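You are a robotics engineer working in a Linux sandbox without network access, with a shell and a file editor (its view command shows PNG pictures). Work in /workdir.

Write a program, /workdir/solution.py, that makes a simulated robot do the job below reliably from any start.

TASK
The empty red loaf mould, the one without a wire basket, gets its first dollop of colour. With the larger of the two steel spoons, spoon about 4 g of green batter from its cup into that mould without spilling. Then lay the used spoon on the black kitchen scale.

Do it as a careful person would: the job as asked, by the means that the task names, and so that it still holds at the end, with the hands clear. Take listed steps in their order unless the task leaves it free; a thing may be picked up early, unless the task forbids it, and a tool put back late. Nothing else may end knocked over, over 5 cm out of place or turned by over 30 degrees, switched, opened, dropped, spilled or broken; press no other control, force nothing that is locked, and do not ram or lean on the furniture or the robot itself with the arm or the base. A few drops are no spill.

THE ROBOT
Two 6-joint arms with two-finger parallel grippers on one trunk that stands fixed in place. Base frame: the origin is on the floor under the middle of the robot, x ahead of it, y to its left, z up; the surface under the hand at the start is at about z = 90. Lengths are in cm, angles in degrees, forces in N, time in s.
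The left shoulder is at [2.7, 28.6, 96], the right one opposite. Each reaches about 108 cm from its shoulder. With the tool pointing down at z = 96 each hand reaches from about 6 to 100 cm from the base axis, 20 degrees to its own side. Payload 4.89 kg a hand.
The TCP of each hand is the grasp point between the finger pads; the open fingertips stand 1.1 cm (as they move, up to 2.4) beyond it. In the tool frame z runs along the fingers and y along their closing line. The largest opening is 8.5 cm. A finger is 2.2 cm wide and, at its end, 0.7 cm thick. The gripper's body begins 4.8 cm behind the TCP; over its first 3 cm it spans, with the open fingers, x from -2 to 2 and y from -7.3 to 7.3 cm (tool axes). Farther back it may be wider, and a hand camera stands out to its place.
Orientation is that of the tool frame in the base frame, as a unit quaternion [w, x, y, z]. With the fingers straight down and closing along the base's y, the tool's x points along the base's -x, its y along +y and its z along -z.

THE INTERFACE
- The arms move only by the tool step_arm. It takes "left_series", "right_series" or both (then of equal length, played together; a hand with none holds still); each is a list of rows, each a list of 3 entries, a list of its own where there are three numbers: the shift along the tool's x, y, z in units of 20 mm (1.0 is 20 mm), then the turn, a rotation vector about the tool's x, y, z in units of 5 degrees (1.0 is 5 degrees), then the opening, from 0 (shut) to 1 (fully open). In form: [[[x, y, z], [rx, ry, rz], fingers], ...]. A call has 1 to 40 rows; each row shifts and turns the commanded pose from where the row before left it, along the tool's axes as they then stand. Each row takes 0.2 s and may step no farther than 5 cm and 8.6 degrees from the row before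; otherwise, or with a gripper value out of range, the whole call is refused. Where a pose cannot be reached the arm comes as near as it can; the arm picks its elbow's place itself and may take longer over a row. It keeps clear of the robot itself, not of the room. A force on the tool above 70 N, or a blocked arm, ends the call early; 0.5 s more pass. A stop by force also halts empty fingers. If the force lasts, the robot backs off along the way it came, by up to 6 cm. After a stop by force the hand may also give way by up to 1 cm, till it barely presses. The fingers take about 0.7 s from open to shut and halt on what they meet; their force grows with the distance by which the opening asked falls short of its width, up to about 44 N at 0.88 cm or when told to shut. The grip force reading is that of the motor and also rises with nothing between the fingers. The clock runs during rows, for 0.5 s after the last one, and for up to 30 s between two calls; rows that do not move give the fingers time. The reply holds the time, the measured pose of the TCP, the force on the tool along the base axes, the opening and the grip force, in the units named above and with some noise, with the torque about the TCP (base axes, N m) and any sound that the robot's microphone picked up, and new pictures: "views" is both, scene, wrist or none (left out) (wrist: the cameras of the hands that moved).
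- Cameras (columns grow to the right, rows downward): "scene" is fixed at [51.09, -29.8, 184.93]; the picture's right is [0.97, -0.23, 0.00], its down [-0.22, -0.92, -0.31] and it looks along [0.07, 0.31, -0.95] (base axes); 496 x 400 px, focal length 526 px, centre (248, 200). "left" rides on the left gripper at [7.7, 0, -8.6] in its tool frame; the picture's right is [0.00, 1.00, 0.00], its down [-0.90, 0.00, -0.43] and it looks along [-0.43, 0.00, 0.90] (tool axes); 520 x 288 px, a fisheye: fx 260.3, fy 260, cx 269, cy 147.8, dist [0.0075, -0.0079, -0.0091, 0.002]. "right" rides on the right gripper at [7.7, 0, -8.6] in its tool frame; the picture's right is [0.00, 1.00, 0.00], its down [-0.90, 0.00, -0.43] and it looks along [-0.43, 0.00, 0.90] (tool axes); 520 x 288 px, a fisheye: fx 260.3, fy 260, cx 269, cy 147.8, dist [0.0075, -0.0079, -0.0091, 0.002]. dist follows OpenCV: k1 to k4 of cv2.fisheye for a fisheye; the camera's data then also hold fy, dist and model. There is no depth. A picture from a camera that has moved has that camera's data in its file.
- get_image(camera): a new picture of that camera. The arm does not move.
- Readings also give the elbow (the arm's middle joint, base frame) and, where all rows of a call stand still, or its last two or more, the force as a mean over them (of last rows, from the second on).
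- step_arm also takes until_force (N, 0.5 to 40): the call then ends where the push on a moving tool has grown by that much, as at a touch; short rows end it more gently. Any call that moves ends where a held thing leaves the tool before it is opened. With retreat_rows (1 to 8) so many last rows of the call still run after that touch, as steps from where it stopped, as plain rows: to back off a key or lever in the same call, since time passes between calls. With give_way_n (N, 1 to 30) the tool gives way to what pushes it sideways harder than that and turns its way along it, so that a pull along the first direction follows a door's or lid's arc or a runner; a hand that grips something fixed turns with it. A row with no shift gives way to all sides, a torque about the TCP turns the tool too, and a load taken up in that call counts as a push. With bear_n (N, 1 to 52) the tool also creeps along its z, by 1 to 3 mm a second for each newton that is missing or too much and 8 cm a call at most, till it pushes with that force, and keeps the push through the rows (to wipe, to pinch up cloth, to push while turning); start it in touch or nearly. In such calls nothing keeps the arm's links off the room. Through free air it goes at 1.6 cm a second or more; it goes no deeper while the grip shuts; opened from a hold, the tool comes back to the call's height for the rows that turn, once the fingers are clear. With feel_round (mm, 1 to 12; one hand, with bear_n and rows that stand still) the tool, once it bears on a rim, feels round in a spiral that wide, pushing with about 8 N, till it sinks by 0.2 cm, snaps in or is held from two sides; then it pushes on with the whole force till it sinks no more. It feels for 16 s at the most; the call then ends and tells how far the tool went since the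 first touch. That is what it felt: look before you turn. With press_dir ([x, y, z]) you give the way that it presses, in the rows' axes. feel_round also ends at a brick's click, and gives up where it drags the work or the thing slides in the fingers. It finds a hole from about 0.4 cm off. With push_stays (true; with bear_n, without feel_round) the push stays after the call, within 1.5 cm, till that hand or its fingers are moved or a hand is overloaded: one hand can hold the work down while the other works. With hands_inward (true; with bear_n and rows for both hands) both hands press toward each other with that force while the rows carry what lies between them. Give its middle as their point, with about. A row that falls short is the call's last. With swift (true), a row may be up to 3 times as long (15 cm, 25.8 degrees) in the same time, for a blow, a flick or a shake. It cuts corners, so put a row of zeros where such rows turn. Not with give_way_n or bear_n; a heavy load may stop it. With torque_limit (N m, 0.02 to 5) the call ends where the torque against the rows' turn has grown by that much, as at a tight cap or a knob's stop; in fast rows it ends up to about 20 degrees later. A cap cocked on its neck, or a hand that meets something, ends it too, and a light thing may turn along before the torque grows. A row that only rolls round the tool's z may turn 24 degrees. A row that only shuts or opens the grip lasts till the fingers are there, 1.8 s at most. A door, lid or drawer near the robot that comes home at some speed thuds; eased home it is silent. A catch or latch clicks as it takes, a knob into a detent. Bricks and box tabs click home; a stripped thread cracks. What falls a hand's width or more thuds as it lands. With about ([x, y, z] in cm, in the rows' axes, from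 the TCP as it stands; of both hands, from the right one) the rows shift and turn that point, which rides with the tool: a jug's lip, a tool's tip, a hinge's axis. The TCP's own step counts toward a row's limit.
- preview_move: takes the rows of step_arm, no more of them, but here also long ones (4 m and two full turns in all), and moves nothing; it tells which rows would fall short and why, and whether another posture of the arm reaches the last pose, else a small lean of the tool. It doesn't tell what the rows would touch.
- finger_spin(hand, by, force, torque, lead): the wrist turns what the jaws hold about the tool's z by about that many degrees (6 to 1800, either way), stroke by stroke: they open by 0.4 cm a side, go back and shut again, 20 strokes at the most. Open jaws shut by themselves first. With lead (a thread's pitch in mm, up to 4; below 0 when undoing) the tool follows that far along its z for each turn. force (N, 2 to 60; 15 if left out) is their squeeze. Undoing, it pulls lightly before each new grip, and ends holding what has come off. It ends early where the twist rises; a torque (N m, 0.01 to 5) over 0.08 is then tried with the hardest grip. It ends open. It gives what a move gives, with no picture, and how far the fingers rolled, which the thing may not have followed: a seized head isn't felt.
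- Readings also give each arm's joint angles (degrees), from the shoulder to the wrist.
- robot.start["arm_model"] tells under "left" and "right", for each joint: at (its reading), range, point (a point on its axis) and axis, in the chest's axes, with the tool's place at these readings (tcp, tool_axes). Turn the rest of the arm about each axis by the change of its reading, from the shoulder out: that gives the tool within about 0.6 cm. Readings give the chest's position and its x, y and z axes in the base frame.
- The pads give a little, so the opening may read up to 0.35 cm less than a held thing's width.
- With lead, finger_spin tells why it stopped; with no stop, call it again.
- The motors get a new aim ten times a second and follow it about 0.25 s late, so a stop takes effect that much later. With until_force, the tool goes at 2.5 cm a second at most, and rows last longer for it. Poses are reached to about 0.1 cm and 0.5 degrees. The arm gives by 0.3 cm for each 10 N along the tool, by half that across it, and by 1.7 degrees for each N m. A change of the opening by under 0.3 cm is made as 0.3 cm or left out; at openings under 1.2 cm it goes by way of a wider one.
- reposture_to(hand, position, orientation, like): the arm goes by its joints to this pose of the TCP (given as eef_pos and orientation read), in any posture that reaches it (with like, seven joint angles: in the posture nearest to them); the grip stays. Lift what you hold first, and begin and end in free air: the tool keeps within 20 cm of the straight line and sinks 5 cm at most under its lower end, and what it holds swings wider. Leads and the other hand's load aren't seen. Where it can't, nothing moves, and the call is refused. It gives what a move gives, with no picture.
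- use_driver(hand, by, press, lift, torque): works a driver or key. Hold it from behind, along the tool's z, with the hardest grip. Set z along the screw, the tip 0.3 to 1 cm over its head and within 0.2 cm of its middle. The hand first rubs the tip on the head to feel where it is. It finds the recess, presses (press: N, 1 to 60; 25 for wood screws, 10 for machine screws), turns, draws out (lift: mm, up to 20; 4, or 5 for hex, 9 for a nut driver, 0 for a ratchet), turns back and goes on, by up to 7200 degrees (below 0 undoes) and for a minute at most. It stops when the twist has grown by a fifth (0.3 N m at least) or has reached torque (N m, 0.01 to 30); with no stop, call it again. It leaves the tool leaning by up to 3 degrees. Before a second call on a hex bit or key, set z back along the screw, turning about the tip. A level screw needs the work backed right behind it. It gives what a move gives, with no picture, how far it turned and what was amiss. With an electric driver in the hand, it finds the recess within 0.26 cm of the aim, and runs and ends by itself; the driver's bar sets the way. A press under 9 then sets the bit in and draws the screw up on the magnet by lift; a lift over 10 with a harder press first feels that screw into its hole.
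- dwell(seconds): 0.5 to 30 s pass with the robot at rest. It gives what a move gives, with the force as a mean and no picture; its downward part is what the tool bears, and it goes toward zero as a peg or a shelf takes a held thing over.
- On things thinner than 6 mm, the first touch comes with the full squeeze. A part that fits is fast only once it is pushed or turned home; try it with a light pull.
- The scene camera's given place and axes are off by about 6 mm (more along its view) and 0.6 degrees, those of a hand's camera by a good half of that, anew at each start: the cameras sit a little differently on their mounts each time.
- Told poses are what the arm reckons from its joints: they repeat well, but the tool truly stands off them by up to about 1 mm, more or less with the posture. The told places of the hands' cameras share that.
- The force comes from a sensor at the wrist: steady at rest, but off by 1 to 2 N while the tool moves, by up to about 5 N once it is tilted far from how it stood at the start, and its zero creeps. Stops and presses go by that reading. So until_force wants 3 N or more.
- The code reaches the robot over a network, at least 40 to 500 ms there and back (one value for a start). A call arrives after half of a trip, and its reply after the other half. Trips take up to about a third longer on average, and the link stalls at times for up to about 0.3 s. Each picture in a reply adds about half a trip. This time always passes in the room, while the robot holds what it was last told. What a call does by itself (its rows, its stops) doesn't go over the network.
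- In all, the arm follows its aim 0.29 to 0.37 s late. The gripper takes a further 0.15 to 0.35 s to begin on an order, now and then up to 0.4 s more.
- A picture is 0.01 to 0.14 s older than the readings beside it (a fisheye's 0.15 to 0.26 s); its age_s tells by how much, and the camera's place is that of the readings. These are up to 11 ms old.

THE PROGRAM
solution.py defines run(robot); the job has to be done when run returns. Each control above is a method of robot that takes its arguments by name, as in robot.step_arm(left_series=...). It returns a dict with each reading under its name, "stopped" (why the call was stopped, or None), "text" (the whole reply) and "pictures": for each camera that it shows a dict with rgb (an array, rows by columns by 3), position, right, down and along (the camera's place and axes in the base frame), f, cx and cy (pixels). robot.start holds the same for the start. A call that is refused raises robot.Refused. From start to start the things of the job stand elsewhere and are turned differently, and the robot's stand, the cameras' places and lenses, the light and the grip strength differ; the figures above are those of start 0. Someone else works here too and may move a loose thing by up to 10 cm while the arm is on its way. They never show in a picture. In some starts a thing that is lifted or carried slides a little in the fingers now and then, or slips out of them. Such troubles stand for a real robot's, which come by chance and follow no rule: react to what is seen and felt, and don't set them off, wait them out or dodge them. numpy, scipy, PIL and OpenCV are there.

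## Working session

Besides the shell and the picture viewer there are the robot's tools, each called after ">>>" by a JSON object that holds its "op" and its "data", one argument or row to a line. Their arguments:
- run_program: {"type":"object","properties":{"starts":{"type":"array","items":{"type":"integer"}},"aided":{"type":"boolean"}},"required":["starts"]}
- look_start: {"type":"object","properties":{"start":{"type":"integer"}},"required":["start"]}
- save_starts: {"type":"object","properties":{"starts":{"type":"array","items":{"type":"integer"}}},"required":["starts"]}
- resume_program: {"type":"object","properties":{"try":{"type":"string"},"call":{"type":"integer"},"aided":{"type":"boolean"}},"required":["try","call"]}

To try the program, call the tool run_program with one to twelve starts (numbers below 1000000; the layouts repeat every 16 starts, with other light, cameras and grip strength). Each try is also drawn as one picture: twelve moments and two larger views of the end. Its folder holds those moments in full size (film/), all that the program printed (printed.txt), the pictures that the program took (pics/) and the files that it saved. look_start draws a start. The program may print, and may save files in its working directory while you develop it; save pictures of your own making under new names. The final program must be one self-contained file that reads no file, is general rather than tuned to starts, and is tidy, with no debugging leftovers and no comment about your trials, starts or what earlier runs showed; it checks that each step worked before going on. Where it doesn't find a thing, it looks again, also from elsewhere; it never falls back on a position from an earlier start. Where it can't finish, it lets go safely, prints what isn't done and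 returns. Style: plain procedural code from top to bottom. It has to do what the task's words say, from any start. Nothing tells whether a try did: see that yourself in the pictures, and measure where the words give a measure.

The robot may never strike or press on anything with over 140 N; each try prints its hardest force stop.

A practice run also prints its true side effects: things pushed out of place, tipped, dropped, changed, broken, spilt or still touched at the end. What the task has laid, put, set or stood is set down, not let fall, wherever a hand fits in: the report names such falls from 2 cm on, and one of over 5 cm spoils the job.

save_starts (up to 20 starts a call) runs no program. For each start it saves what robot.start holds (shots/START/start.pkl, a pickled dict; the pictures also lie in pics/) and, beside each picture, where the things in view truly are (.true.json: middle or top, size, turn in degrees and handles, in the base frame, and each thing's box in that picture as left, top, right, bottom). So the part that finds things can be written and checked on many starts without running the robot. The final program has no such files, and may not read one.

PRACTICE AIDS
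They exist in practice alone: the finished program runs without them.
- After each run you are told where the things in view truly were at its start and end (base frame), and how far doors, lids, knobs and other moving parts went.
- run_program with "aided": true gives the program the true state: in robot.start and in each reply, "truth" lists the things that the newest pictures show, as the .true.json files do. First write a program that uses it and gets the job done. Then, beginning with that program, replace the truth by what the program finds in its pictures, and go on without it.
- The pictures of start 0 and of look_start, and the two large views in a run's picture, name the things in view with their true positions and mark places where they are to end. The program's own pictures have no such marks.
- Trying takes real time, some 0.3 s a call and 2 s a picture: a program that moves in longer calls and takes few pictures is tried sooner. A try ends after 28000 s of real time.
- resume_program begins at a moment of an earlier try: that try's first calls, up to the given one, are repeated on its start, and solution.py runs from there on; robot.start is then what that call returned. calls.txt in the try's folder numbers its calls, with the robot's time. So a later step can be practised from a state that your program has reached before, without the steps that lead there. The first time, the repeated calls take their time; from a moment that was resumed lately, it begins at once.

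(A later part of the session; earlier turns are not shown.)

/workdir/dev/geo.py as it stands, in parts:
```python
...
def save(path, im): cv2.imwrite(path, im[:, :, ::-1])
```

```bash
cd /workdir; cat dev/p2_move.py dev/p3_job.py
```

```text
# ---------------------------------------------------------------- the arm

def grasp(along, lean, flipped=False):
    """The tool's pose in the spoon's axes, with the fingertips round the handle and just off the counter."""
    tips = (along, 0, 0.2 + 1.1 * np.sin(np.radians(abs(lean))))
    return frame(tips, 180 * flipped, -lean, 180) @ frame((0, 0, -2.4))


SLANTED = grasp(NECK, 40)
FROM_ABOVE = [grasp(along, lean, flipped) for lean in (0, 20, -20) for along in (1.4, -2.6) for flipped in (False, True)]


def raised(pose, height):
    return frame((0, 0, height)) @ pose


def tool_pose(reading, side="left"):
    pose = frame(reading[side + "_eef_pos"])
    pose[:3, :3] = Rotation.from_quat(np.roll(reading[side + "_orientation"], -1)).as_matrix()
    return pose


def arm_model(start):
    """The left arm's six moving joints, in the base frame."""
    model, moving = start["arm_model"]["left"], [0, 1, 3, 4, 5, 6]
    chest = frame(start["chest position"])
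    chest[:3, :3] = np.transpose(start["chest axes"])
    tool = frame(model["tcp"])
    tool[:3, :3] = np.transpose(model["tool_axes"])
    axes = np.array(model["axis"])[moving] @ chest[:3, :3].T
    return dict(moving=moving, at=np.array(model["at"])[moving], range=np.array(model["range"])[moving], tool=chest @ tool,
                points=carried(chest, np.array(model["point"])[moving]), axes=axes / np.linalg.norm(axes, axis=1)[:, None])


def forward(arm, joints):
    """The tool's pose at these joint angles, and a point and the axis of each joint."""
    turns = Rotation.from_rotvec(arm["axes"] * (joints - arm["at"])[:, None], degrees=True).as_matrix()
    pose, points, axes = np.eye(4), [], []
    for point, axis, turn in zip(arm["points"], arm["axes"], turns):
        points.append(pose[:3, :3] @ point + pose[:3, 3])
        axes.append(pose[:3, :3] @ axis)
        pose[:3, 3] += pose[:3, :3] @ (point - turn @ point)
        pose[:3, :3] = pose[:3, :3] @ turn
    return pose @ arm["tool"], np.array(points), np.array(axes)


def joints_for(arm, target):
    """Joint angles that reach a pose well inside their ranges and with the elbow bent, or None."""
    joints = arm["at"].copy()
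    for _ in range(30):
        tool, points, axes = forward(arm, joints)
        miss = np.r_[target[:3, 3] - tool[:3, 3], 20 * Rotation.from_matrix(target[:3, :3] @ tool[:3, :3].T).as_rotvec()]
        if np.abs(miss).max() < 0.05:
            joints[5] = (joints[5] + 180) % 360 - 180
            inside = (arm["range"][:, 0] + 5 < joints) & (joints < arm["range"][:, 1] - 5)
            return joints if inside.all() and joints[2] > 14 and 12 < joints[4] < 168 else None
        jacobian = np.vstack([np.cross(axes, tool[:3, 3] - points).T, 20 * axes.T])
        change = np.degrees(np.linalg.solve(jacobian.T @ jacobian + 0.2 * np.eye(6), jacobian.T @ miss))
        joints += change * min(1, 25 / np.abs(change[:5]).max())
    return None


def distances_beside(rig, points):
    """For the cup and for the mould, how far each point lies outside its rim as seen from above; negative inside."""
    poses = [standing(rig["places"].get(thing["name"], NOT_YET_SEEN)) for thing in (CUP, MOULD)]
    cup, mould = (carried(np.linalg.inv(pose), points)[..., :2] for pose in poses)
    beyond = np.abs(mould) - (15.2, 5.0)
    return np.array([np.linalg.norm(cup, axis=-1) - 4.3, np.linalg.norm(np.maximum(beyond, 0), axis=-1) + np.minimum(beyond.max(-1), 0)])


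def clearance(rig, target):
    """The least gap of the wrist to the counter, and of hand and wrist to cup and mould; far below zero if out of reach."""
    joints = joints_for(rig["arm"], target)
    if joints is None:
        return -100.0
    inward = np.sign(HAND_BALLS[:, :3]) * [0, 1.2 * (rig["hold"] is not None), 0]
    wrist = np.linspace(*forward(rig["arm"], joints)[1][3:5], 3)
    centres = np.vstack([carried(target, HAND_BALLS[:, :3] - inward), wrist])
    radii, heights = np.r_[HAND_BALLS[:, 3], [7.5] * 3], centres[:, 2] - COUNTER
    gaps = np.hypot(distances_beside(rig, centres), np.maximum(heights - CUP["top"], 0)) - radii
    return min(gaps.min(), (heights - radii)[-3:].min())


def rows_through(pose, targets, fingers, stride):
    rows = []
    for target in targets:
        shift = target[:3, 3] - pose[:3, 3]
        turn = Rotation.from_matrix(pose[:3, :3].T @ target[:3, :3]).as_rotvec(degrees=True)
        count = int(max(np.linalg.norm(shift) / stride, np.linalg.norm(turn) / 7.5)) + 1
        for i in range(count):
            axes = pose[:3, :3] @ Rotation.from_rotvec(turn * i / count, degrees=True).as_matrix()
            rows.append([(shift @ axes / count / 2).tolist(), (turn / count / 5).tolist(), fingers])
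        pose = target
    return rows


def move(rig, targets, stride=4.0, rest=0, look=False, until_force=None):
    """Moves the left tool through poses and rests for some rows. Tells whether it ended at a touch."""
    rows = rows_through(tool_pose(rig["now"]), targets, rig["fingers"], stride)
    rows += [[[0, 0, 0], [0, 0, 0], rig["fingers"]]] * (rest + 2 * look)
    for first in range(0, len(rows), 40):
        options = {"until_force": until_force} if until_force else {}
        if look and first + 40 >= len(rows):
            options["views"] = "wrist"
        opening = rig["now"]["left_opening"]
        rig["now"] = rig["robot"].step_arm(left_series=rows[first:first + 40], **options)
        stopped = rig["now"]["stopped"]
        if rig["hold"] is not None:
            if stopped:
                rig["now"] = rig["robot"].dwell(seconds=0.5)
            if rig["now"]["left_opening"] < 0.15:
                rig["hold"] = None
                raise Setback("the spoon has slipped out of the fingers")
            if rig["now"]["left_opening"] < ON_EDGES <= opening:
                raise Setback("the spoon has turned on its side in the fingers")
        if stopped and until_force:
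            return True
        if stopped:
            raise Setback(f"a move was stopped ({stopped})")
    return False


def travel(rig, target, look=False):
    """Goes to a pose, rising over cup and mould, and the long way round where the wrist's stop lies between."""
    arm, here = rig["arm"], tool_pose(rig["now"])
    start, end = np.array(rig["now"]["left_joint angles"])[arm["moving"]], joints_for(arm, target)
    if end is None:
        raise OutOfReach("a pose is out of reach")
    count = int(max(np.abs(end - start).max() / 6, np.linalg.norm(target[:3, 3] - here[:3, 3]) / 3)) + 1
    shares = np.linspace(0, 1, count + 1)[:, None]
    path = frame(here[:3, 3] + shares * (target[:3, 3] - here[:3, 3]))
    if abs(end[5] - start[5]) > 70:
        path[:, :3, :3] = [forward(arm, joints)[0][:3, :3] for joints in start + shares * (end - start)]
        path[0], path[-1] = here, target
    else:
        turn = Rotation.from_matrix(target[:3, :3] @ here[:3, :3].T).as_rotvec()
        path[:, :3, :3] = Rotation.from_rotvec(shares * turn).as_matrix() @ here[:3, :3]
    low = np.array([[0, 0, 2.4]])
    if rig["hold"] is not None:
        low = np.vstack([low, carried(rig["hold"], patch(18.9, 2, 0))])
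    points = carried(path, low)
    berth = 25 if target[2, 3] > COUNTER + CUP["top"] else 15
    needed = COUNTER + np.clip(berth - distances_beside(rig, points).min(0), 2.5, 13.5)
    lifts = np.maximum(needed - points[..., 2], 0).max(-1)
    lifts = np.max(lifts - 1.5 * np.abs(shares - shares.T) * count, axis=1)
    path = [raised(pose, lift) for pose, lift in zip(path, lifts)]
    move(rig, path[int(lifts[0] < 0.3):] + [target] * int(lifts[-1] > 0), look=look)
    if np.linalg.norm(tool_pose(rig["now"])[:3, 3] - target[:3, 3]) > 1.5:
        raise OutOfReach("the hand fell short of its aim")


def set_fingers(rig, opening):
    rig["fingers"] = opening
    move(rig, [], rest=4)
    return rig["now"]["left_opening"]


# ---------------------------------------------------------------- finding the things

def measure_camera_shift(start):
    """How far the hand camera sits off its given place, in the tool's axes, from where it shows the open finger pads."""
    view, tool = make_view(start["pictures"]["left"]), tool_pose(start)
    shift, score = climb(lambda shifts: edge_score(view, OPEN_PADS, tool @ frame(-shifts)), (0, 0, 0), [0.35] * 3, count=600)
    return shift if score > 0.5 else np.zeros(3)


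def hand_view(rig, hide_spoon=True):
    """The hand camera's newest picture, with the fingers and a held spoon masked."""
    if "left" not in (rig["now"].get("pictures") or {}):
        move(rig, [], look=True)
    picture, tool = dict(rig["now"]["pictures"]["left"]), tool_pose(rig["now"])
    picture["position"] = picture["position"] + tool[:3, :3] @ rig["camera_shift"]
    picture["axes"] = np.column_stack([picture["right"], picture["down"], picture["along"]])
    inward = np.array([0, (3.0 - rig["now"]["left_opening"]) / 2, 0])
    shapes = [carried(tool, (part - inward) * [1, side, 1]) for part in FINGER_HULLS for side in (-1, 1)]
    if hide_spoon and rig["hold"] is not None:
        shapes += [carried(tool @ rig["hold"], np.vstack([SPOON_BOWL[0], [NECK, 0, 1.6]]))]
    hidden = np.zeros(picture["rgb"].shape[:2], np.uint8)
    for shape in shapes:
        cv2.fillConvexPoly(hidden, cv2.convexHull(np.column_stack(project(picture, shape)).astype(np.int32)), 1)
    return make_view(picture, cv2.dilate(hidden, np.ones((9, 9))) > 0)


def scene_view(rig):
    return make_view(rig["robot"].get_image(camera="scene")["pictures"]["scene"])


def working_yaw(rig, spot):
    """A heading for the hand over a spot: away from the shoulder, and well short of the wrist's stop."""
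    x, y = spot[:2] - rig["arm"]["points"][0, :2]
    return np.degrees(np.arctan2(y, x)) - 25


def viewpoint(rig, thing, spot):
    """The tool pose, with a held spoon level, from which the camera sees a spot clear of fingers and spoon."""
    tool = frame(yaw=working_yaw(rig, spot)) @ (SLANTED if rig["hold"] is None else np.linalg.inv(rig["hold"]))
    sight = (-0.23, 0, 0.97) if rig["hold"] is None else (-0.22, 0.33 if spot[0] < WORK_AREA[0][0] else -0.33, 0.92)
    tool[:3, 3] = [*spot[:2], COUNTER + thing["top"]] - tool[:3, :3] @ (CAMERA_AT + 36 * np.array(sight))
    return tool


def spots_to_search(rig, thing):
    """Where the thing was last seen, then where the scene camera shows its like, then all along the counter.
    Each spot comes with whether a good match points to it."""
    if thing["name"] in rig["places"]:
        yield rig["places"][thing["name"]], True
    for sweep in SWEEPS:
        for place, score in find(scene_view(rig), thing, *WORK_AREA):
            if score > 0.5 * thing["least"] and np.linalg.norm(place[:2] - rig["arm"]["points"][0, :2]) < 106:
                yield place, score > thing["least"]
        for spot in sweep:
            yield np.array(spot, float), False


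def locate(rig, thing):
    """Finds a thing in the middle of the hand camera's picture and notes its place. A faint match counts only
    where another view has shown the thing well."""
    for spot, expected in spots_to_search(rig, thing):
        for _ in range(3):
            try:
                travel(rig, viewpoint(rig, thing, spot), look=True)
            except OutOfReach:
                break
            place, score = find(hand_view(rig), thing, spot, (16, 16))[0]
            faint, off = score < thing["least"], np.linalg.norm(place[:2] - spot[:2])
            if score < 0.6 * thing["least"]:
                break
            if off < 4:
                if faint and not (expected and off < 2):
                    break
                rig["places"][thing["name"]] = place
                return place
            spot, expected = place, not faint
    raise Unfinished(f"the {thing['name']} was not found")


def still_there(rig, thing, least):
    """Checks from close by that a thing is where it was seen, and notes its place more exactly."""
    view, seen = hand_view(rig), rig["places"][thing["name"]]
    edges, spread = np.concatenate(thing["edges"], axis=1), np.array([0.3, 0.3, 1.2 * (len(thing["yaws"]) > 1)])

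    def score(places):
        return edge_score(view, edges, standing(places)) - 0.02 * np.linalg.norm((places - seen) * [1, 1, 0.3], axis=1) ** 2

    place, match = climb(score, seen, spread)
    if match > least:
        rig["places"][thing["name"]] = place
    return match > least


def measure_hold(rig):
    """Notes how the spoon now sits in the fingers: it may have slid, dipped or rolled about its sloping neck."""
    view, tool = hand_view(rig, hide_spoon=False), tool_pose(rig["now"])
    neck, likely = frame((NECK - 1, 0, 1.5), pitch=-10), np.array([0.4, 0.08, 0.25, 0.3, 5.0, 12.0])

    def holds(slips):
        return np.linalg.inv(SLANTED) @ neck @ frame(slips[..., :3], *slips[..., 3:].T) @ np.linalg.inv(neck)

    def score(slips):
        return outline_score(view, [SPOON_BOWL], tool @ holds(slips)) - 0.015 * np.log1p((slips / likely) ** 2).sum(-1)

    guesses = [rig["slip"]] + [[0, 0, 0, 0, dip, roll] for dip, roll in ((0, -15), (0, 15), (10, 0))]
    slip, match = max((climb(score, guess, likely * 0.7, count=600) for guess in guesses), key=lambda fit: fit[1])
    if match > 0.3 and (np.abs(slip - rig["slip"]) > SMALLEST_SLIPS).any():
        rig["slip"], rig["hold"] = slip, holds(slip)
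    return match > 0.3


def measure_load(rig):
    """The grams of batter on the level spoon, from the size of the blob: light green, set off by its own dark reflection."""
    view, bowl = hand_view(rig, hide_spoon=False), tool_pose(rig["now"]) @ rig["hold"] @ frame(BOWL + [1, 0, 0])
    per_cm = np.ptp(project(view, carried(bowl, np.array([[0, -0.5, 0], [0, 0.5, 0]])))[0])
    light, green = cv2.GaussianBlur(np.log(view["rgb"] @ [1, 0.25, 1] + 20), (0, 0), 0.7), view["kinds"]["green"]
    angles = np.linspace(0, 2 * np.pi, 72, endpoint=False)
    bulges = np.array([np.cos(2 * angles), np.sin(3 * angles), np.cos(4 * angles)])

    def score(ovals):
        u, v, radius = np.maximum(ovals[:, :3], 0.35).T[..., None]
        radii = radius * per_cm * (1 + np.clip(ovals[:, 3:], (-0.16, -0.06, -0.06), 0.06) @ bulges)

        def ring(image, beyond):
            return sample(image, u + (radii + beyond) * np.cos(angles), v + (radii + beyond) * np.sin(angles))

        edge = np.tanh((ring(light, -1.2) - ring(light, 1.2)) / 0.2) * ring(green, -3) * ring(green, 1.5)
        return (edge * radius ** 0.3).mean(-1)

    middles = np.column_stack(project(view, carried(bowl, patch(2.7, 1.2, 0, (28, 13)))))
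    sizes = [np.array([[*middle, radius, 0, 0, 0] for middle in middles]) for radius in np.arange(0.4, 1.8, 0.05)]
    fits = [climb(score, ovals[score(ovals).argmax()], [0.7, 1.5, 0.03, 0.05, 0.02, 0.02], count=150) for ovals in sizes]
    oval, match = max(fits, key=lambda fit: fit[1])
    return float(2.68 * max(oval[2], 0.35) ** 2.5) if match > 0.45 else 0.0


# ---------------------------------------------------------------- taking the spoon

def room_to_grip(rig, place, way):
    """The clearance of a grasp of the spoon, allowing for some error in its yaw; negative if the arm cannot do it."""
    targets = [standing(place + [0, 0, turn]) @ way for turn in (-3, 3)]
    return min(clearance(rig, pose) for pose in [*targets, raised(targets[0], LIFT)])


def can_grip_slanted(rig, place):
    """Only with the wrist on the robot's side of the spoon, clear of tall things, and on the working side of its stop."""
    off_working = (place[2] - working_yaw(rig, place) + 180) % 360 - 180
    return np.cos(np.radians(place[2])) > 0.55 and off_working < 30 and room_to_grip(rig, place, SLANTED) > 1.5


def free_places(rig, place):
    """Places on the bare counter where the spoon could lie with its handle toward the robot, nearest first."""
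    views = [hand_view(rig), scene_view(rig)]
    cup, scale = (rig["places"][thing["name"]] for thing in (CUP, SCALE))
    taken = np.vstack([carried(standing(place), SPOON_HANDLE[0]), carried(standing(cup), CUP["edges"][0][0]),
                       carried(standing(scale), SCALE["edges"][1][0])])
    grid = np.meshgrid(place[0] + np.arange(-20, 21, 2), place[1] + np.arange(-24, 25, 2), [-45, -30])
    places = np.column_stack([values.ravel() for values in grid])
    points = carried(standing(places), patch(24, 7, 0))
    local = carried(np.linalg.inv(standing(place)), points)
    bare = np.max([sample(view["kinds"]["counter"], *project(view, points)) for view in views], axis=0)
    bare[(np.abs(local[..., :2]) < (11, 3.5)).all(-1)] = 1
    inland = points[..., 0].min(-1) - taken[:, 0].min()
    cost = np.linalg.norm(places[:, :2] - place[:2], axis=1) + 150 * (1 - bare.mean(-1)) + 2 * np.maximum(2 - inland, 0)
    return [places[i] for i in np.argsort(cost) if inland[i] > -2 and bare[i].mean() > 0.7]


def ways_to_grip(rig, place):
    """The grasps that fit, best first. One from above comes with a place to lay the spoon, where the slanted one fits."""
    if can_grip_slanted(rig, place):
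        yield SLANTED, place
    rooms = [min(room_to_grip(rig, place, way), 2.5) for way in FROM_ABOVE]
    goals = free_places(rig, place)[:40]
    for index in np.argsort(np.negative(rooms), kind="stable"):
        for goal in goals if rooms[index] > -0.5 else []:
            if room_to_grip(rig, goal, FROM_ABOVE[index]) > 1.5 and all(
                    can_grip_slanted(rig, goal + [0, 0, turn]) for turn in (-5, 5)):
                yield FROM_ABOVE[index], goal
                break


def pick_up(rig, way):
    """Grips the spoon's handle and lifts it."""
    target = standing(rig["places"][SPOON["name"]]) @ way
    travel(rig, raised(target, LIFT))
    move(rig, [raised(target, 3.5)], look=True)
    if not still_there(rig, SPOON, 0.35):
        raise Setback("the spoon is no longer where it was seen")
    target = standing(rig["places"][SPOON["name"]]) @ way
    rig["grasps_tried"] += 1
    move(rig, [raised(target, 2.0), raised(target, -0.6)], stride=0.3, until_force=4)
    height = tool_pose(rig["now"])[2, 3] - target[2, 3] + 0.25
    if height > 0.6:
        raise Setback("the fingers met something above the counter")
    move(rig, [raised(target, max(height, -0.1))])
    if not ON_EDGES < set_fingers(rig, 0.0) < 1.5:
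        raise Setback("the fingers did not close on the handle")
    rig.update(hold=np.linalg.inv(way), slip=np.zeros(6), grasps_tried=0)
    move(rig, [raised(target, 1.0), raised(target, 3.0)], stride=2.0)


def set_down(rig, target):
    """Lowers the hand toward a pose till the spoon rests, lets go and lifts the hand away."""
    travel(rig, raised(target, 3.0))
    for force in (3, 6):
        touched = move(rig, [raised(target, -1.8)], stride=0.25, until_force=force)
        height = tool_pose(rig["now"])[2, 3] - target[2, 3]
        if height < 0.8:
            break
    if not touched or height > 2:
        raise Setback("the spoon did not come to rest where it should")
    rig["hold"] = None
    set_fingers(rig, AJAR)
    move(rig, [raised(tool_pose(rig["now"]), height) for height in (1.5, LIFT)], stride=2.5)


def take_spoon(rig):
    """Ends with the spoon in the slanted grasp. One that points the wrong way is laid round first, and one that
    leans far to a side is laid flat, since it would turn over in the fingers."""
    for attempt in range(5):
        ways = list(islice(ways_to_grip(rig, locate(rig, SPOON)), rig["grasps_tried"] + 1))
        if not ways:
            raise Unfinished("there is no room to take the spoon by its handle")
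        way, goal = ways[rig["grasps_tried"] % len(ways)]
        pick_up(rig, way)
        if way is SLANTED and measure_hold(rig) and abs(rig["slip"][5]) < 10 + 3 * attempt:
            return
        set_down(rig, standing(goal) @ frame(roll=-np.clip(rig["slip"][5], -15, 15)) @ way)
        rig["places"][SPOON["name"]] = goal
    raise Unfinished("the spoon does not sit well in the fingers")


# ---------------------------------------------------------------- spooning
# A stroke is a list of keys for the middle of the spoon's bowl: (rows to get there, ahead, height, pitch, roll).

OVER_CUP = (3, -0.8, 15.3, 0, 0)
INTO_CUP = [(7, -0.3, 13.5, 48, 0), (4, 0.6, 9.3, 56, 0), (4, 0.6, 9.3, 56, 0)]
OUT_OF_CUP = [(1, 0.95, 7.7, 52, 0), (1, 0.3, 8.8, 45, 0), (4, -0.5, 11.4, 17, 0)]
OVER_MOULD = (6, 0, 15.3, 0, 0)
POUR = [(6, 0, 8.7, 25, 0), (12, -0.8, 7.4, 45, 80), (15, -0.8, 7.4, 45, 80), (12, 0, 8.7, 25, 0)]


def tool_for(rig, station, ahead, height, pitch, roll):
    """The tool pose that puts the spoon's bowl `ahead` of a station and at a height over it."""
    return station @ frame((ahead, 0, height), 0, pitch, roll) @ frame(-BOWL) @ np.linalg.inv(rig["hold"])


def plan_stroke(rig, options):
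    """The tool poses of the first of some (station, stroke) options that leaves the arm room, else of the roomiest."""
    best = 0.0, None, None
    for station, keys in options:
        room = min(clearance(rig, tool_for(rig, station, *key[1:])) for key in keys)
        best = max(best, (room, station, np.array(keys)), key=lambda option: option[0])
        if room > 0.5:
            break
    _, station, keys = best
    if station is None:
        raise Unfinished("the arm has no room to work with the spoon")
    steps = [np.linspace(last[1:], key[1:], int(key[0]) + 1)[1:] for last, key in zip(keys, keys[1:])]
    return [tool_for(rig, station, *values) for values in np.vstack([keys[0, 1:], *steps])]


def hover_over(rig, thing, options, *settings):
    """Brings the level bowl over a thing and makes sure of the thing's place and of the grip. Gives the stroke from there."""
    for least in (0.55, 0.5, 0.4, 0.35, 0.35):
        travel(rig, plan_stroke(rig, options(rig, *settings))[0], look=True)
        measure_hold(rig)
        if still_there(rig, thing, least):
            return plan_stroke(rig, options(rig, *settings))
        locate(rig, thing)
    raise Unfinished(f"the {thing['name']} does not stay where it is seen")


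def ways_to_dip(rig, height):
    """Into the cup so steeply that the bowl runs empty and the fingers stay off the rim, then down to a height in the
    batter and quickly out and level."""
    cup, dip = rig["places"][CUP["name"]], [(3, 1.15, height, 56, 0)] * 2
    for turn in (-45, -60, -30, -15, 0):
        yield standing([*cup[:2], working_yaw(rig, cup) + turn]), [OVER_CUP, *INTO_CUP, *dip, *OUT_OF_CUP, OVER_CUP]


def ways_to_pour(rig):
    mould = standing(rig["places"][MOULD["name"]])
    for spot in carried(mould, np.array([[along, 0, 0] for along in (0, 4, -4, 8, -8)])):
        for rise in (0, 1.5, 3.0):
            for turn in (0, 10, -10, 18):
                yield standing([*spot[:2], working_yaw(rig, spot) + turn], COUNTER + rise), [OVER_MOULD, *POUR, OVER_MOULD]


def ways_to_lay(rig):
    """Across the middle of the pan, beyond the display; with the bowl a little down where the wrist needs to be higher."""
    scale = standing(rig["places"][SCALE["name"]])
    pan = max(carried(scale, np.array([[1.8, 0, 0], [-1.8, 0, 0]])), key=lambda point: point[0])
    for pitch, back in sorted(product(range(0, 25, 4), (1.5, 3, 4.5, 6)), key=lambda way: way[0] + 3 * way[1]):
        for yaw in (-50, -60, -40, -70):
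            yield standing([*pan[:2], yaw]), [(0, BOWL[0] - back, 15.3, 0, 0), (1, BOWL[0] - back, SCALE["top"] + BOWL[2], pitch, 0)]


def scoop(rig):
    """Dips till the spoon holds the right amount: each centimetre deeper brings up some three grams more."""
    height = 6.48
    for attempt in range(10):
        move(rig, hover_over(rig, CUP, ways_to_dip, height), look=True)
        measure_hold(rig)
        grams = measure_load(rig)
        if abs(grams - WANTED_GRAMS) < 0.45 + 0.07 * attempt:
            print(f"The spoon holds about {grams:.1f} g of batter.")
            return
        height = np.clip(height + np.clip((grams - WANTED_GRAMS) / 4, -0.4, 0.4), 5.6, 7.5)
    raise Unfinished("the spoon does not bring up the right amount of batter")


def dollop_in_mould(rig):
    """Looks for green on the mould's floor, if need be from either side of the spoon."""
    here, mould = tool_pose(rig["now"]), standing(rig["places"][MOULD["name"]])
    for aside in (0, 3, -3):
        if aside:
            move(rig, [here @ frame((0, aside, 0))], look=True)
        if area_share(hand_view(rig), "green", patch(28, 8, 0.6, (57, 17)), mould) > 0.005:
            return True
    return False


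def pour(rig):
    """Tips the batter into the mould, and checks that it has left the spoon and lies in there."""
    for _ in range(3):
        path = hover_over(rig, MOULD, ways_to_pour)
        rig["tipped"] = True
        move(rig, path, look=True)
        measure_hold(rig)
        if measure_load(rig) < 0.5:
            break
    else:
        raise Unfinished("the batter does not come off the spoon")
    if not dollop_in_mould(rig):
        raise Unfinished("no batter is to be seen in the mould")
    rig["served"] = True


def spoon_on_scale(rig):
    scale = rig["places"][SCALE["name"]]
    travel(rig, viewpoint(rig, SCALE, scale), look=True)
    return find(hand_view(rig), SPOON_ON_PAN, scale, (6, 4), COUNTER + SCALE["top"])[0][1] > SPOON_ON_PAN["least"]


def lay_on_scale(rig):
    set_down(rig, hover_over(rig, SCALE, ways_to_lay)[-1])
    if not spoon_on_scale(rig):
        raise Setback("the spoon is not to be seen on the scale")


def put_back(rig):
    set_down(rig, standing(rig["places"][SPOON["name"]]) @ np.linalg.inv(rig["hold"]))


# ---------------------------------------------------------------- the job

def set_up(robot):
    """Takes the right hand out of the way and sets the left fingers ajar."""
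    rig = dict(robot=robot, arm=arm_model(robot.start), camera_shift=measure_camera_shift(robot.start), places={},
               fingers=AJAR, hold=None, slip=np.zeros(6), grasps_tried=0, tipped=False, served=False)
    right = tool_pose(robot.start, "right")
    rows = rows_through(right, [frame(RIGHT_HAND_REST - right[:3, 3]) @ right], 1.0, 4.0)
    rig["now"] = robot.step_arm(right_series=rows, left_series=[[[0, 0, 0], [0, 0, 0], AJAR]] * len(rows))
    return rig


def back_off(rig):
    """Lifts the hand straight up above the things, and opens it if it is empty."""
    if rig["hold"] is None:
        set_fingers(rig, AJAR)
    here = tool_pose(rig["now"])
    move(rig, [raised(here, max(COUNTER + 17 - here[2, 3], 0))], stride=2.0)


def work(rig):
    """Does those steps of the job that are still open."""
    for thing in (SCALE, MOULD, CUP):
        if thing["name"] not in rig["places"]:
            locate(rig, thing)
    if rig["hold"] is not None and rig["now"]["left_opening"] < ON_EDGES:
        put_back(rig)
    if rig["hold"] is None:
        if rig["served"] and spoon_on_scale(rig):
            return
        take_spoon(rig)
    if not rig["tipped"]:
        scoop(rig)
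    if not rig["served"]:
        pour(rig)
    lay_on_scale(rig)


def let_go(rig):
    """Frees the hand: a spoon that it still holds goes on the scale, or else back where it lay."""
    for put_away in (lay_on_scale, put_back):
        try:
            back_off(rig)
            if rig["hold"] is not None:
                put_away(rig)
                return put_away is lay_on_scale
        except (Setback, Unfinished, rig["robot"].Refused) as trouble:
            print("While letting go:", trouble)
    return False


def run(robot):
    rig = set_up(robot)
    for attempt in range(20):
        try:
            if attempt:
                back_off(rig)
            work(rig)
            print("The batter is in the mould and the spoon lies on the scale.")
            return
        except (Setback, robot.Refused) as setback:
            print("Setback:", setback)
        except Unfinished as reason:
            print("Giving up:", reason)
            break
    laid = let_go(rig)
    if not rig["served"]:
        print("Not done: spooning the batter into the mould.")
    if not laid:
        print("Not done: laying the spoon on the scale.")
```

```bash
cd /workdir; cat runs/029_start110/printed.txt; tail -90 runs/029_start110/calls.txt | cut -c1-220; ls runs/029_start110/pics | grep png | tr '\n' ' '
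```

```text
Setback: the spoon is no longer where it was seen
Setback: the spoon has slipped out of the fingers
Setback: the spoon has slipped out of the fingers
Setback: the spoon has slipped out of the fingers
Setback: the spoon has slipped out of the fingers
Setback: the spoon has slipped out of the fingers
Setback: the spoon has slipped out of the fingers
Setback: the spoon has slipped out of the fingers
Setback: the spoon has slipped out of the fingers
Setback: the spoon has slipped out of the fingers
Giving up: the large spoon was not found
Not done: spooning the batter into the mould.
Not done: laying the spoon on the scale.
88 227.6 s get_image
89 232.4 s step_arm
90 234.1 s step_arm
91 238.4 s step_arm
92 239.4 s step_arm
93 241.5 s step_arm
94 242.9 s step_arm
95 245.0 s step_arm
96 247.0 s step_arm
97 251.8 s step_arm
98 253.7 s get_image
99 258.4 s step_arm
100 260.2 s step_arm
101 264.3 s step_arm
102 265.2 s step_arm
103 267.4 s step_arm
104 268.7 s step_arm
105 270.4 s step_arm
106 271.5 s dwell
107 273.4 s step_arm
108 275.1 s step_arm
109 277.9 s step_arm
110 279.6 s get_image
111 283.8 s step_arm
112 285.5 s step_arm
113 289.6 s step_arm
114 290.5 s step_arm
115 292.5 s step_arm
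116 294.0 s step_arm
117 295.1 s dwell
118 297.2 s step_arm
119 299.2 s step_arm
120 303.9 s step_arm
121 305.6 s get_image
122 309.8 s step_arm
123 311.5 s step_arm
124 315.5 s step_arm
125 316.4 s step_arm
126 318.5 s step_arm
127 319.9 s step_arm
128 323.4 s step_arm
129 327.3 s step_arm
130 328.4 s dwell
131 330.4 s step_arm
132 332.3 s step_arm
133 335.1 s step_arm
134 338.3 s step_arm
135 340.1 s step_arm
136 344.1 s step_arm
137 345.1 s step_arm
138 347.2 s step_arm
139 348.6 s step_arm
140 349.7 s step_arm
141 354.4 s step_arm
142 362.1 s step_arm
143 364.3 s step_arm
144 372.0 s step_arm
145 374.1 s step_arm
146 382.0 s step_arm
147 383.1 s dwell
148 385.3 s step_arm
149 386.2 s step_arm
150 390.2 s step_arm
151 391.6 s get_image
152 399.2 s step_arm
153 402.6 s step_arm
154 406.0 s step_arm
155 409.2 s step_arm
156 414.8 s step_arm
157 421.1 s step_arm
158 425.5 s step_arm
159 428.1 s step_arm
160 431.9 s step_arm
161 433.4 s get_image
162 438.1 s step_arm
163 440.3 s step_arm
164 443.5 s step_arm
165 446.2 s step_arm
166 449.7 s step_arm
167 453.0 s step_arm
168 460.6 s step_arm
169 464.3 s step_arm
170 466.9 s step_arm
171 471.5 s step_arm
172 475.6 s step_arm
173 480.0 s step_arm
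174 482.9 s step_arm
175 483.8 s step_arm
176 485.3 s step_arm
177 486.3 s step_arm
000_left.png 000_right.png 000_scene.png 002_scene.png 003_left.png 005_scene.png 006_left.png 008_scene.png 009_left.png 010_scene.png 011_left.png 013_scene.png 016_left.png 020_left.png 022_left.png 023_scene.png 026_left.png 039_left.png 042_left.png 052_left.png 055_left.png 061_left.png 062_left.png 067_left.png 069_scene.png 070_left.png 071_scene.png 073_left.png 084_left.png 085_scene.png 087_left.png 096_left.png 098_scene.png 100_left.png 109_left.png 111_scene.png 113_left.png 121_left.png 122_scene.png 124_left.png 134_left.png 135_scene.png 137_left.png 146_left.png 147_scene.png 149_left.png 160_left.png 162_left.png 168_left.png 169_left.png 170_left.png 171_left.png 173_left.png 174_left.png 175_left.png 180_left.png 181_scene.png 182_left.png 183_left.png 184_left.png 185_left.png 186_left.png 188_left.png 189_left.png 190_left.png 191_left.png 192_scene.png 193_left.png 194_left.png 195_left.png 196_left.png 197_left.png 198_left.png 199_left.png 201_left.png 202_left.png 203_left.png 204_left.png 205_left.png 
```

View /workdir/runs/029_start110/film.png

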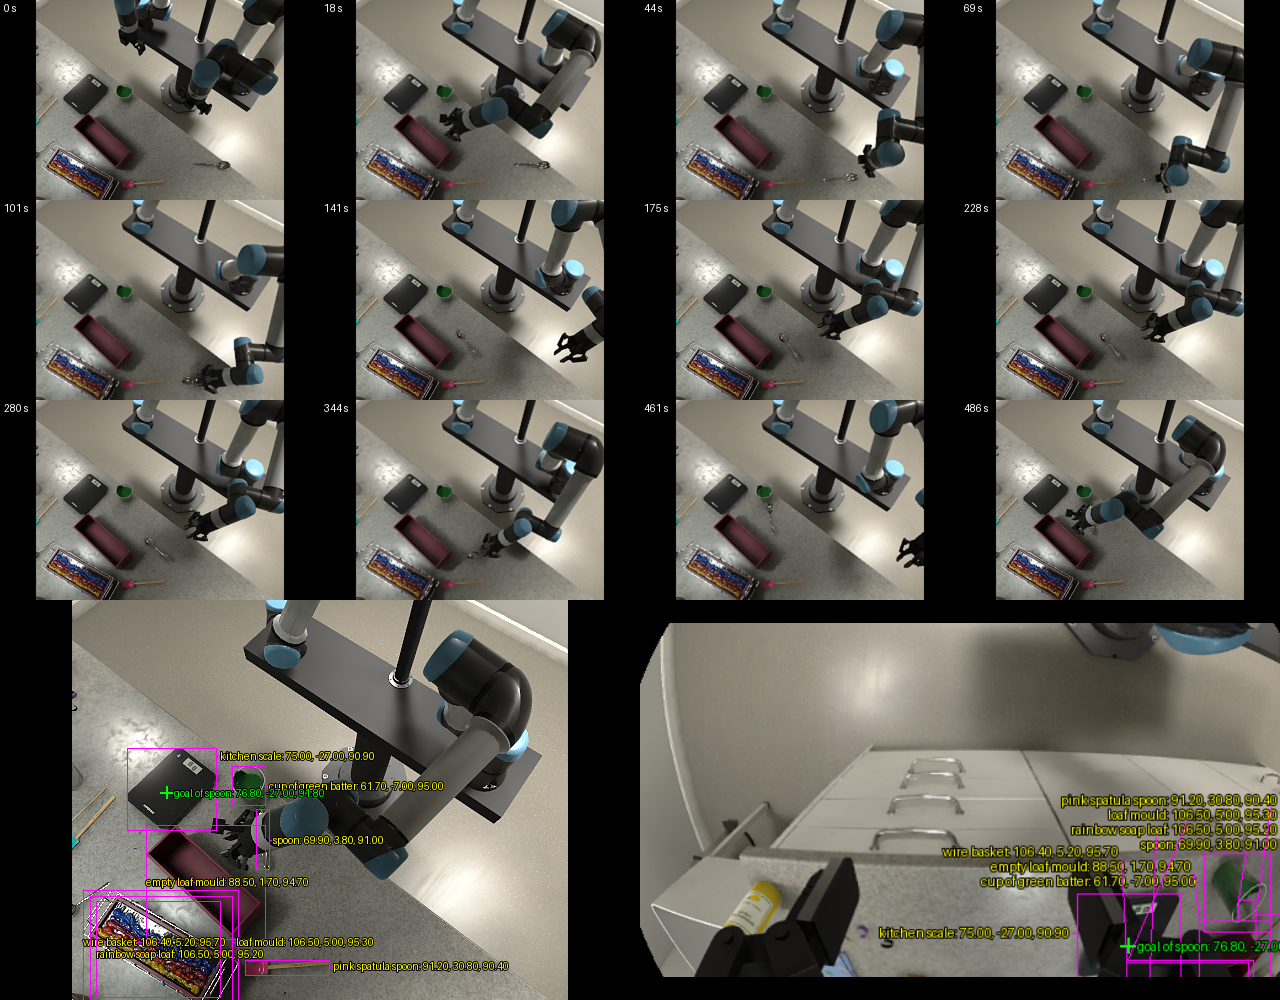

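```bash
cd /workdir; python3 - <<'E'
from PIL import Image, ImageDraw
names=['149_left','160_left','162_left','168_left','169_left','170_left','171_left','173_left','174_left','175_left','180_left','182_left']
W=Image.new('RGB',(520*3,288*4))
for i,n in enumerate(names):
    im=Image.open(f'runs/029_start110/pics/{n}.png').convert('RGB'); ImageDraw.Draw(im).text((5,5),n,fill=(255,255,0))
    W.paste(im,((i%3)*520,(i//3)*288))
W.save('v/s110a.png')
E
```

```text
(no output)
```

View /workdir/v/s110a.png

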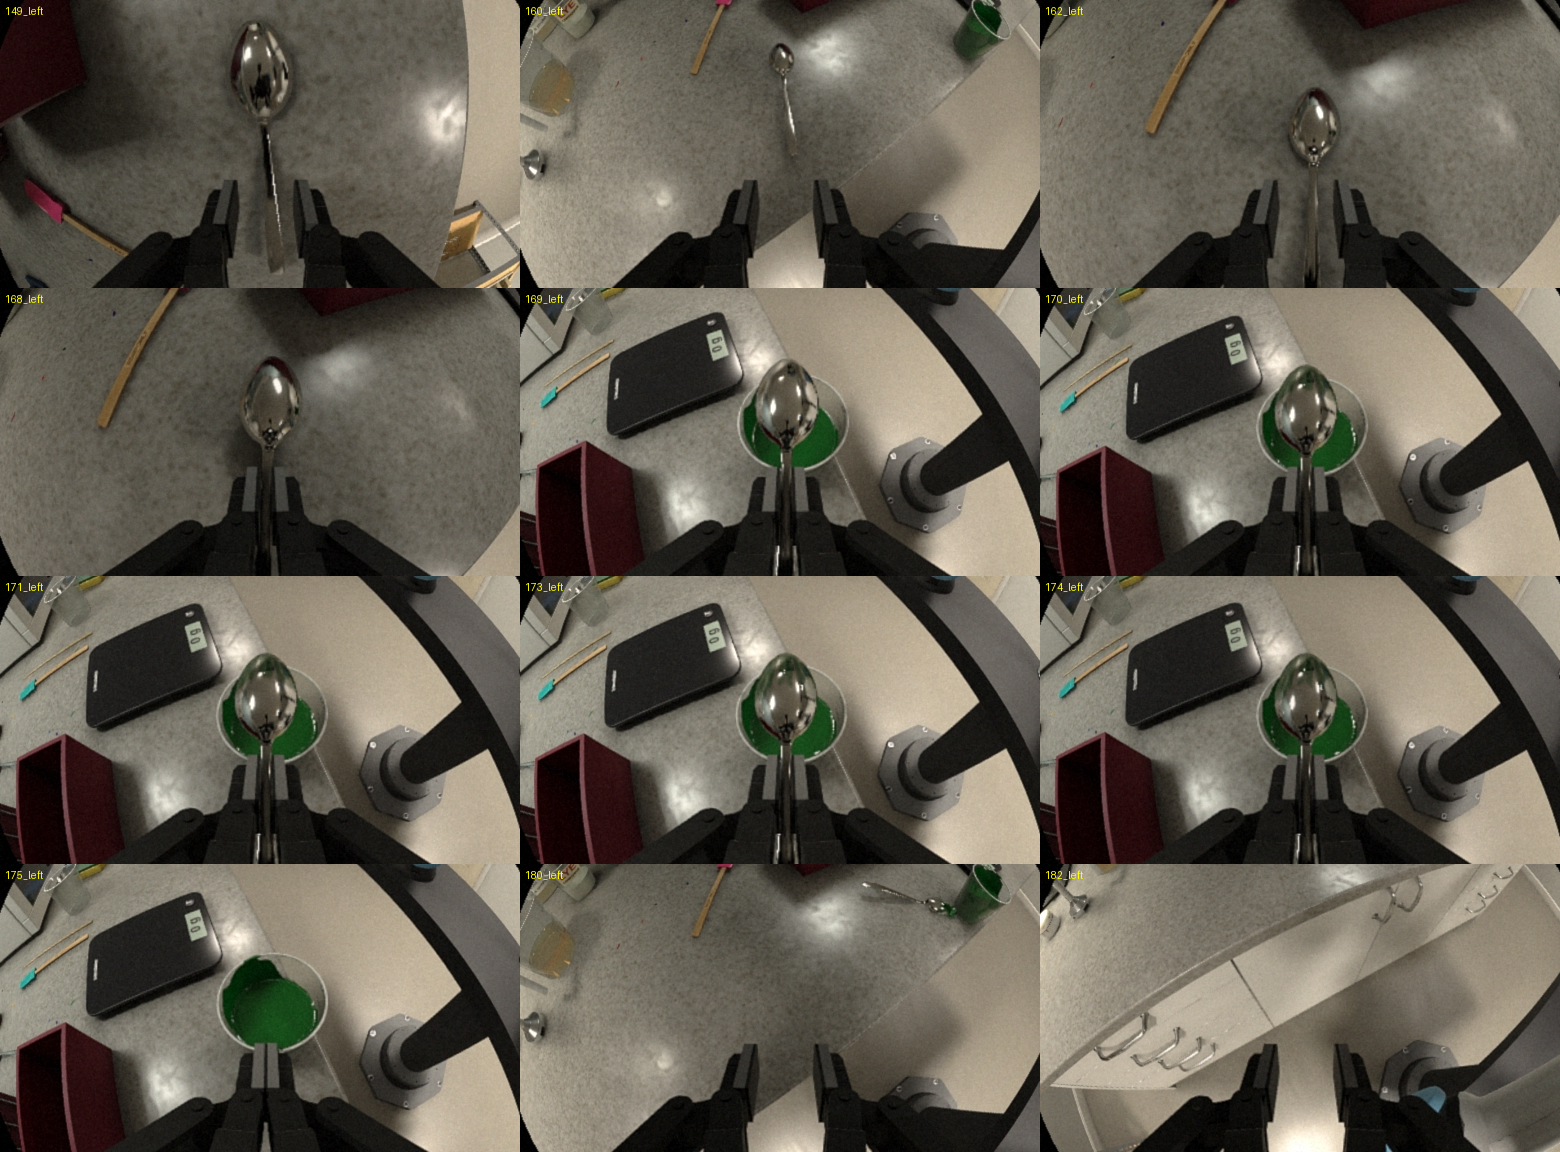

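```bash
cd /workdir; python3 - <<'E'
from PIL import Image, ImageDraw
names=['016_left','020_left','022_left','026_left','039_left','042_left','052_left','055_left','061_left','062_left','067_left','070_left','073_left','084_left','087_left','096_left','100_left','109_left','113_left','121_left','124_left','134_left','137_left','146_left']
W=Image.new('RGB',(260*6,288*4))
for i,n in enumerate(names):
    im=Image.open(f'runs/029_start110/pics/{n}.png').convert('RGB').crop((140,0,400,288)); ImageDraw.Draw(im).text((5,5),n,fill=(255,255,0))
    W.paste(im,((i%6)*260,(i//6)*288))
W.save('v/s110b.png')
E
head -90 runs/029_start110/calls.txt | tr '\n' ';'
```

```text
1 3.5 s step_arm;2 3.6 s get_image;3 12.1 s step_arm;4 13.0 s get_image;5 18.0 s step_arm;6 18.7 s get_image;7 22.0 s step_arm;8 22.5 s get_image;9 29.6 s step_arm;10 31.2 s get_image;11 38.6 s step_arm;12 40.4 s step_arm;13 42.2 s step_arm;14 44.1 s step_arm;15 51.7 s step_arm;16 54.7 s step_arm;17 55.9 s get_image;18 63.3 s step_arm;19 65.1 s step_arm;20 69.2 s step_arm;21 70.1 s step_arm;22 72.3 s step_arm;23 73.6 s step_arm;24 80.6 s step_arm;25 84.3 s step_arm;26 85.5 s dwell;27 87.4 s step_arm;28 89.3 s step_arm;29 92.3 s step_arm;30 95.6 s step_arm;31 97.3 s step_arm;32 101.4 s step_arm;33 102.3 s step_arm;34 104.5 s step_arm;35 106.0 s step_arm;36 107.2 s dwell;37 109.1 s step_arm;38 111.1 s step_arm;39 113.4 s step_arm;40 116.7 s step_arm;41 118.4 s step_arm;42 122.4 s step_arm;43 123.3 s step_arm;44 125.5 s step_arm;45 126.8 s step_arm;46 128.0 s step_arm;47 131.9 s step_arm;48 133.1 s dwell;49 135.0 s step_arm;50 136.0 s step_arm;51 140.3 s step_arm;52 141.2 s get_image;53 147.2 s step_arm;54 149.3 s get_image;55 154.1 s step_arm;56 155.9 s step_arm;57 160.0 s step_arm;58 161.0 s step_arm;59 162.9 s step_arm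;60 164.3 s step_arm;61 165.5 s step_arm;62 166.6 s dwell;63 168.8 s step_arm;64 170.3 s step_arm;65 173.3 s step_arm;66 175.0 s get_image;67 179.8 s step_arm;68 181.6 s step_arm;69 185.5 s step_arm;70 186.4 s step_arm;71 188.5 s step_arm;72 189.9 s step_arm;73 191.0 s dwell;74 193.1 s step_arm;75 195.1 s step_arm;76 199.8 s step_arm;77 201.5 s get_image;78 206.3 s step_arm;79 208.0 s step_arm;80 212.1 s step_arm;81 213.1 s step_arm;82 215.0 s step_arm;83 216.3 s step_arm;84 217.4 s dwell;85 219.3 s step_arm;86 221.3 s step_arm;87 226.0 s step_arm;88 227.6 s get_image;89 232.4 s step_arm;90 234.1 s step_arm;
```

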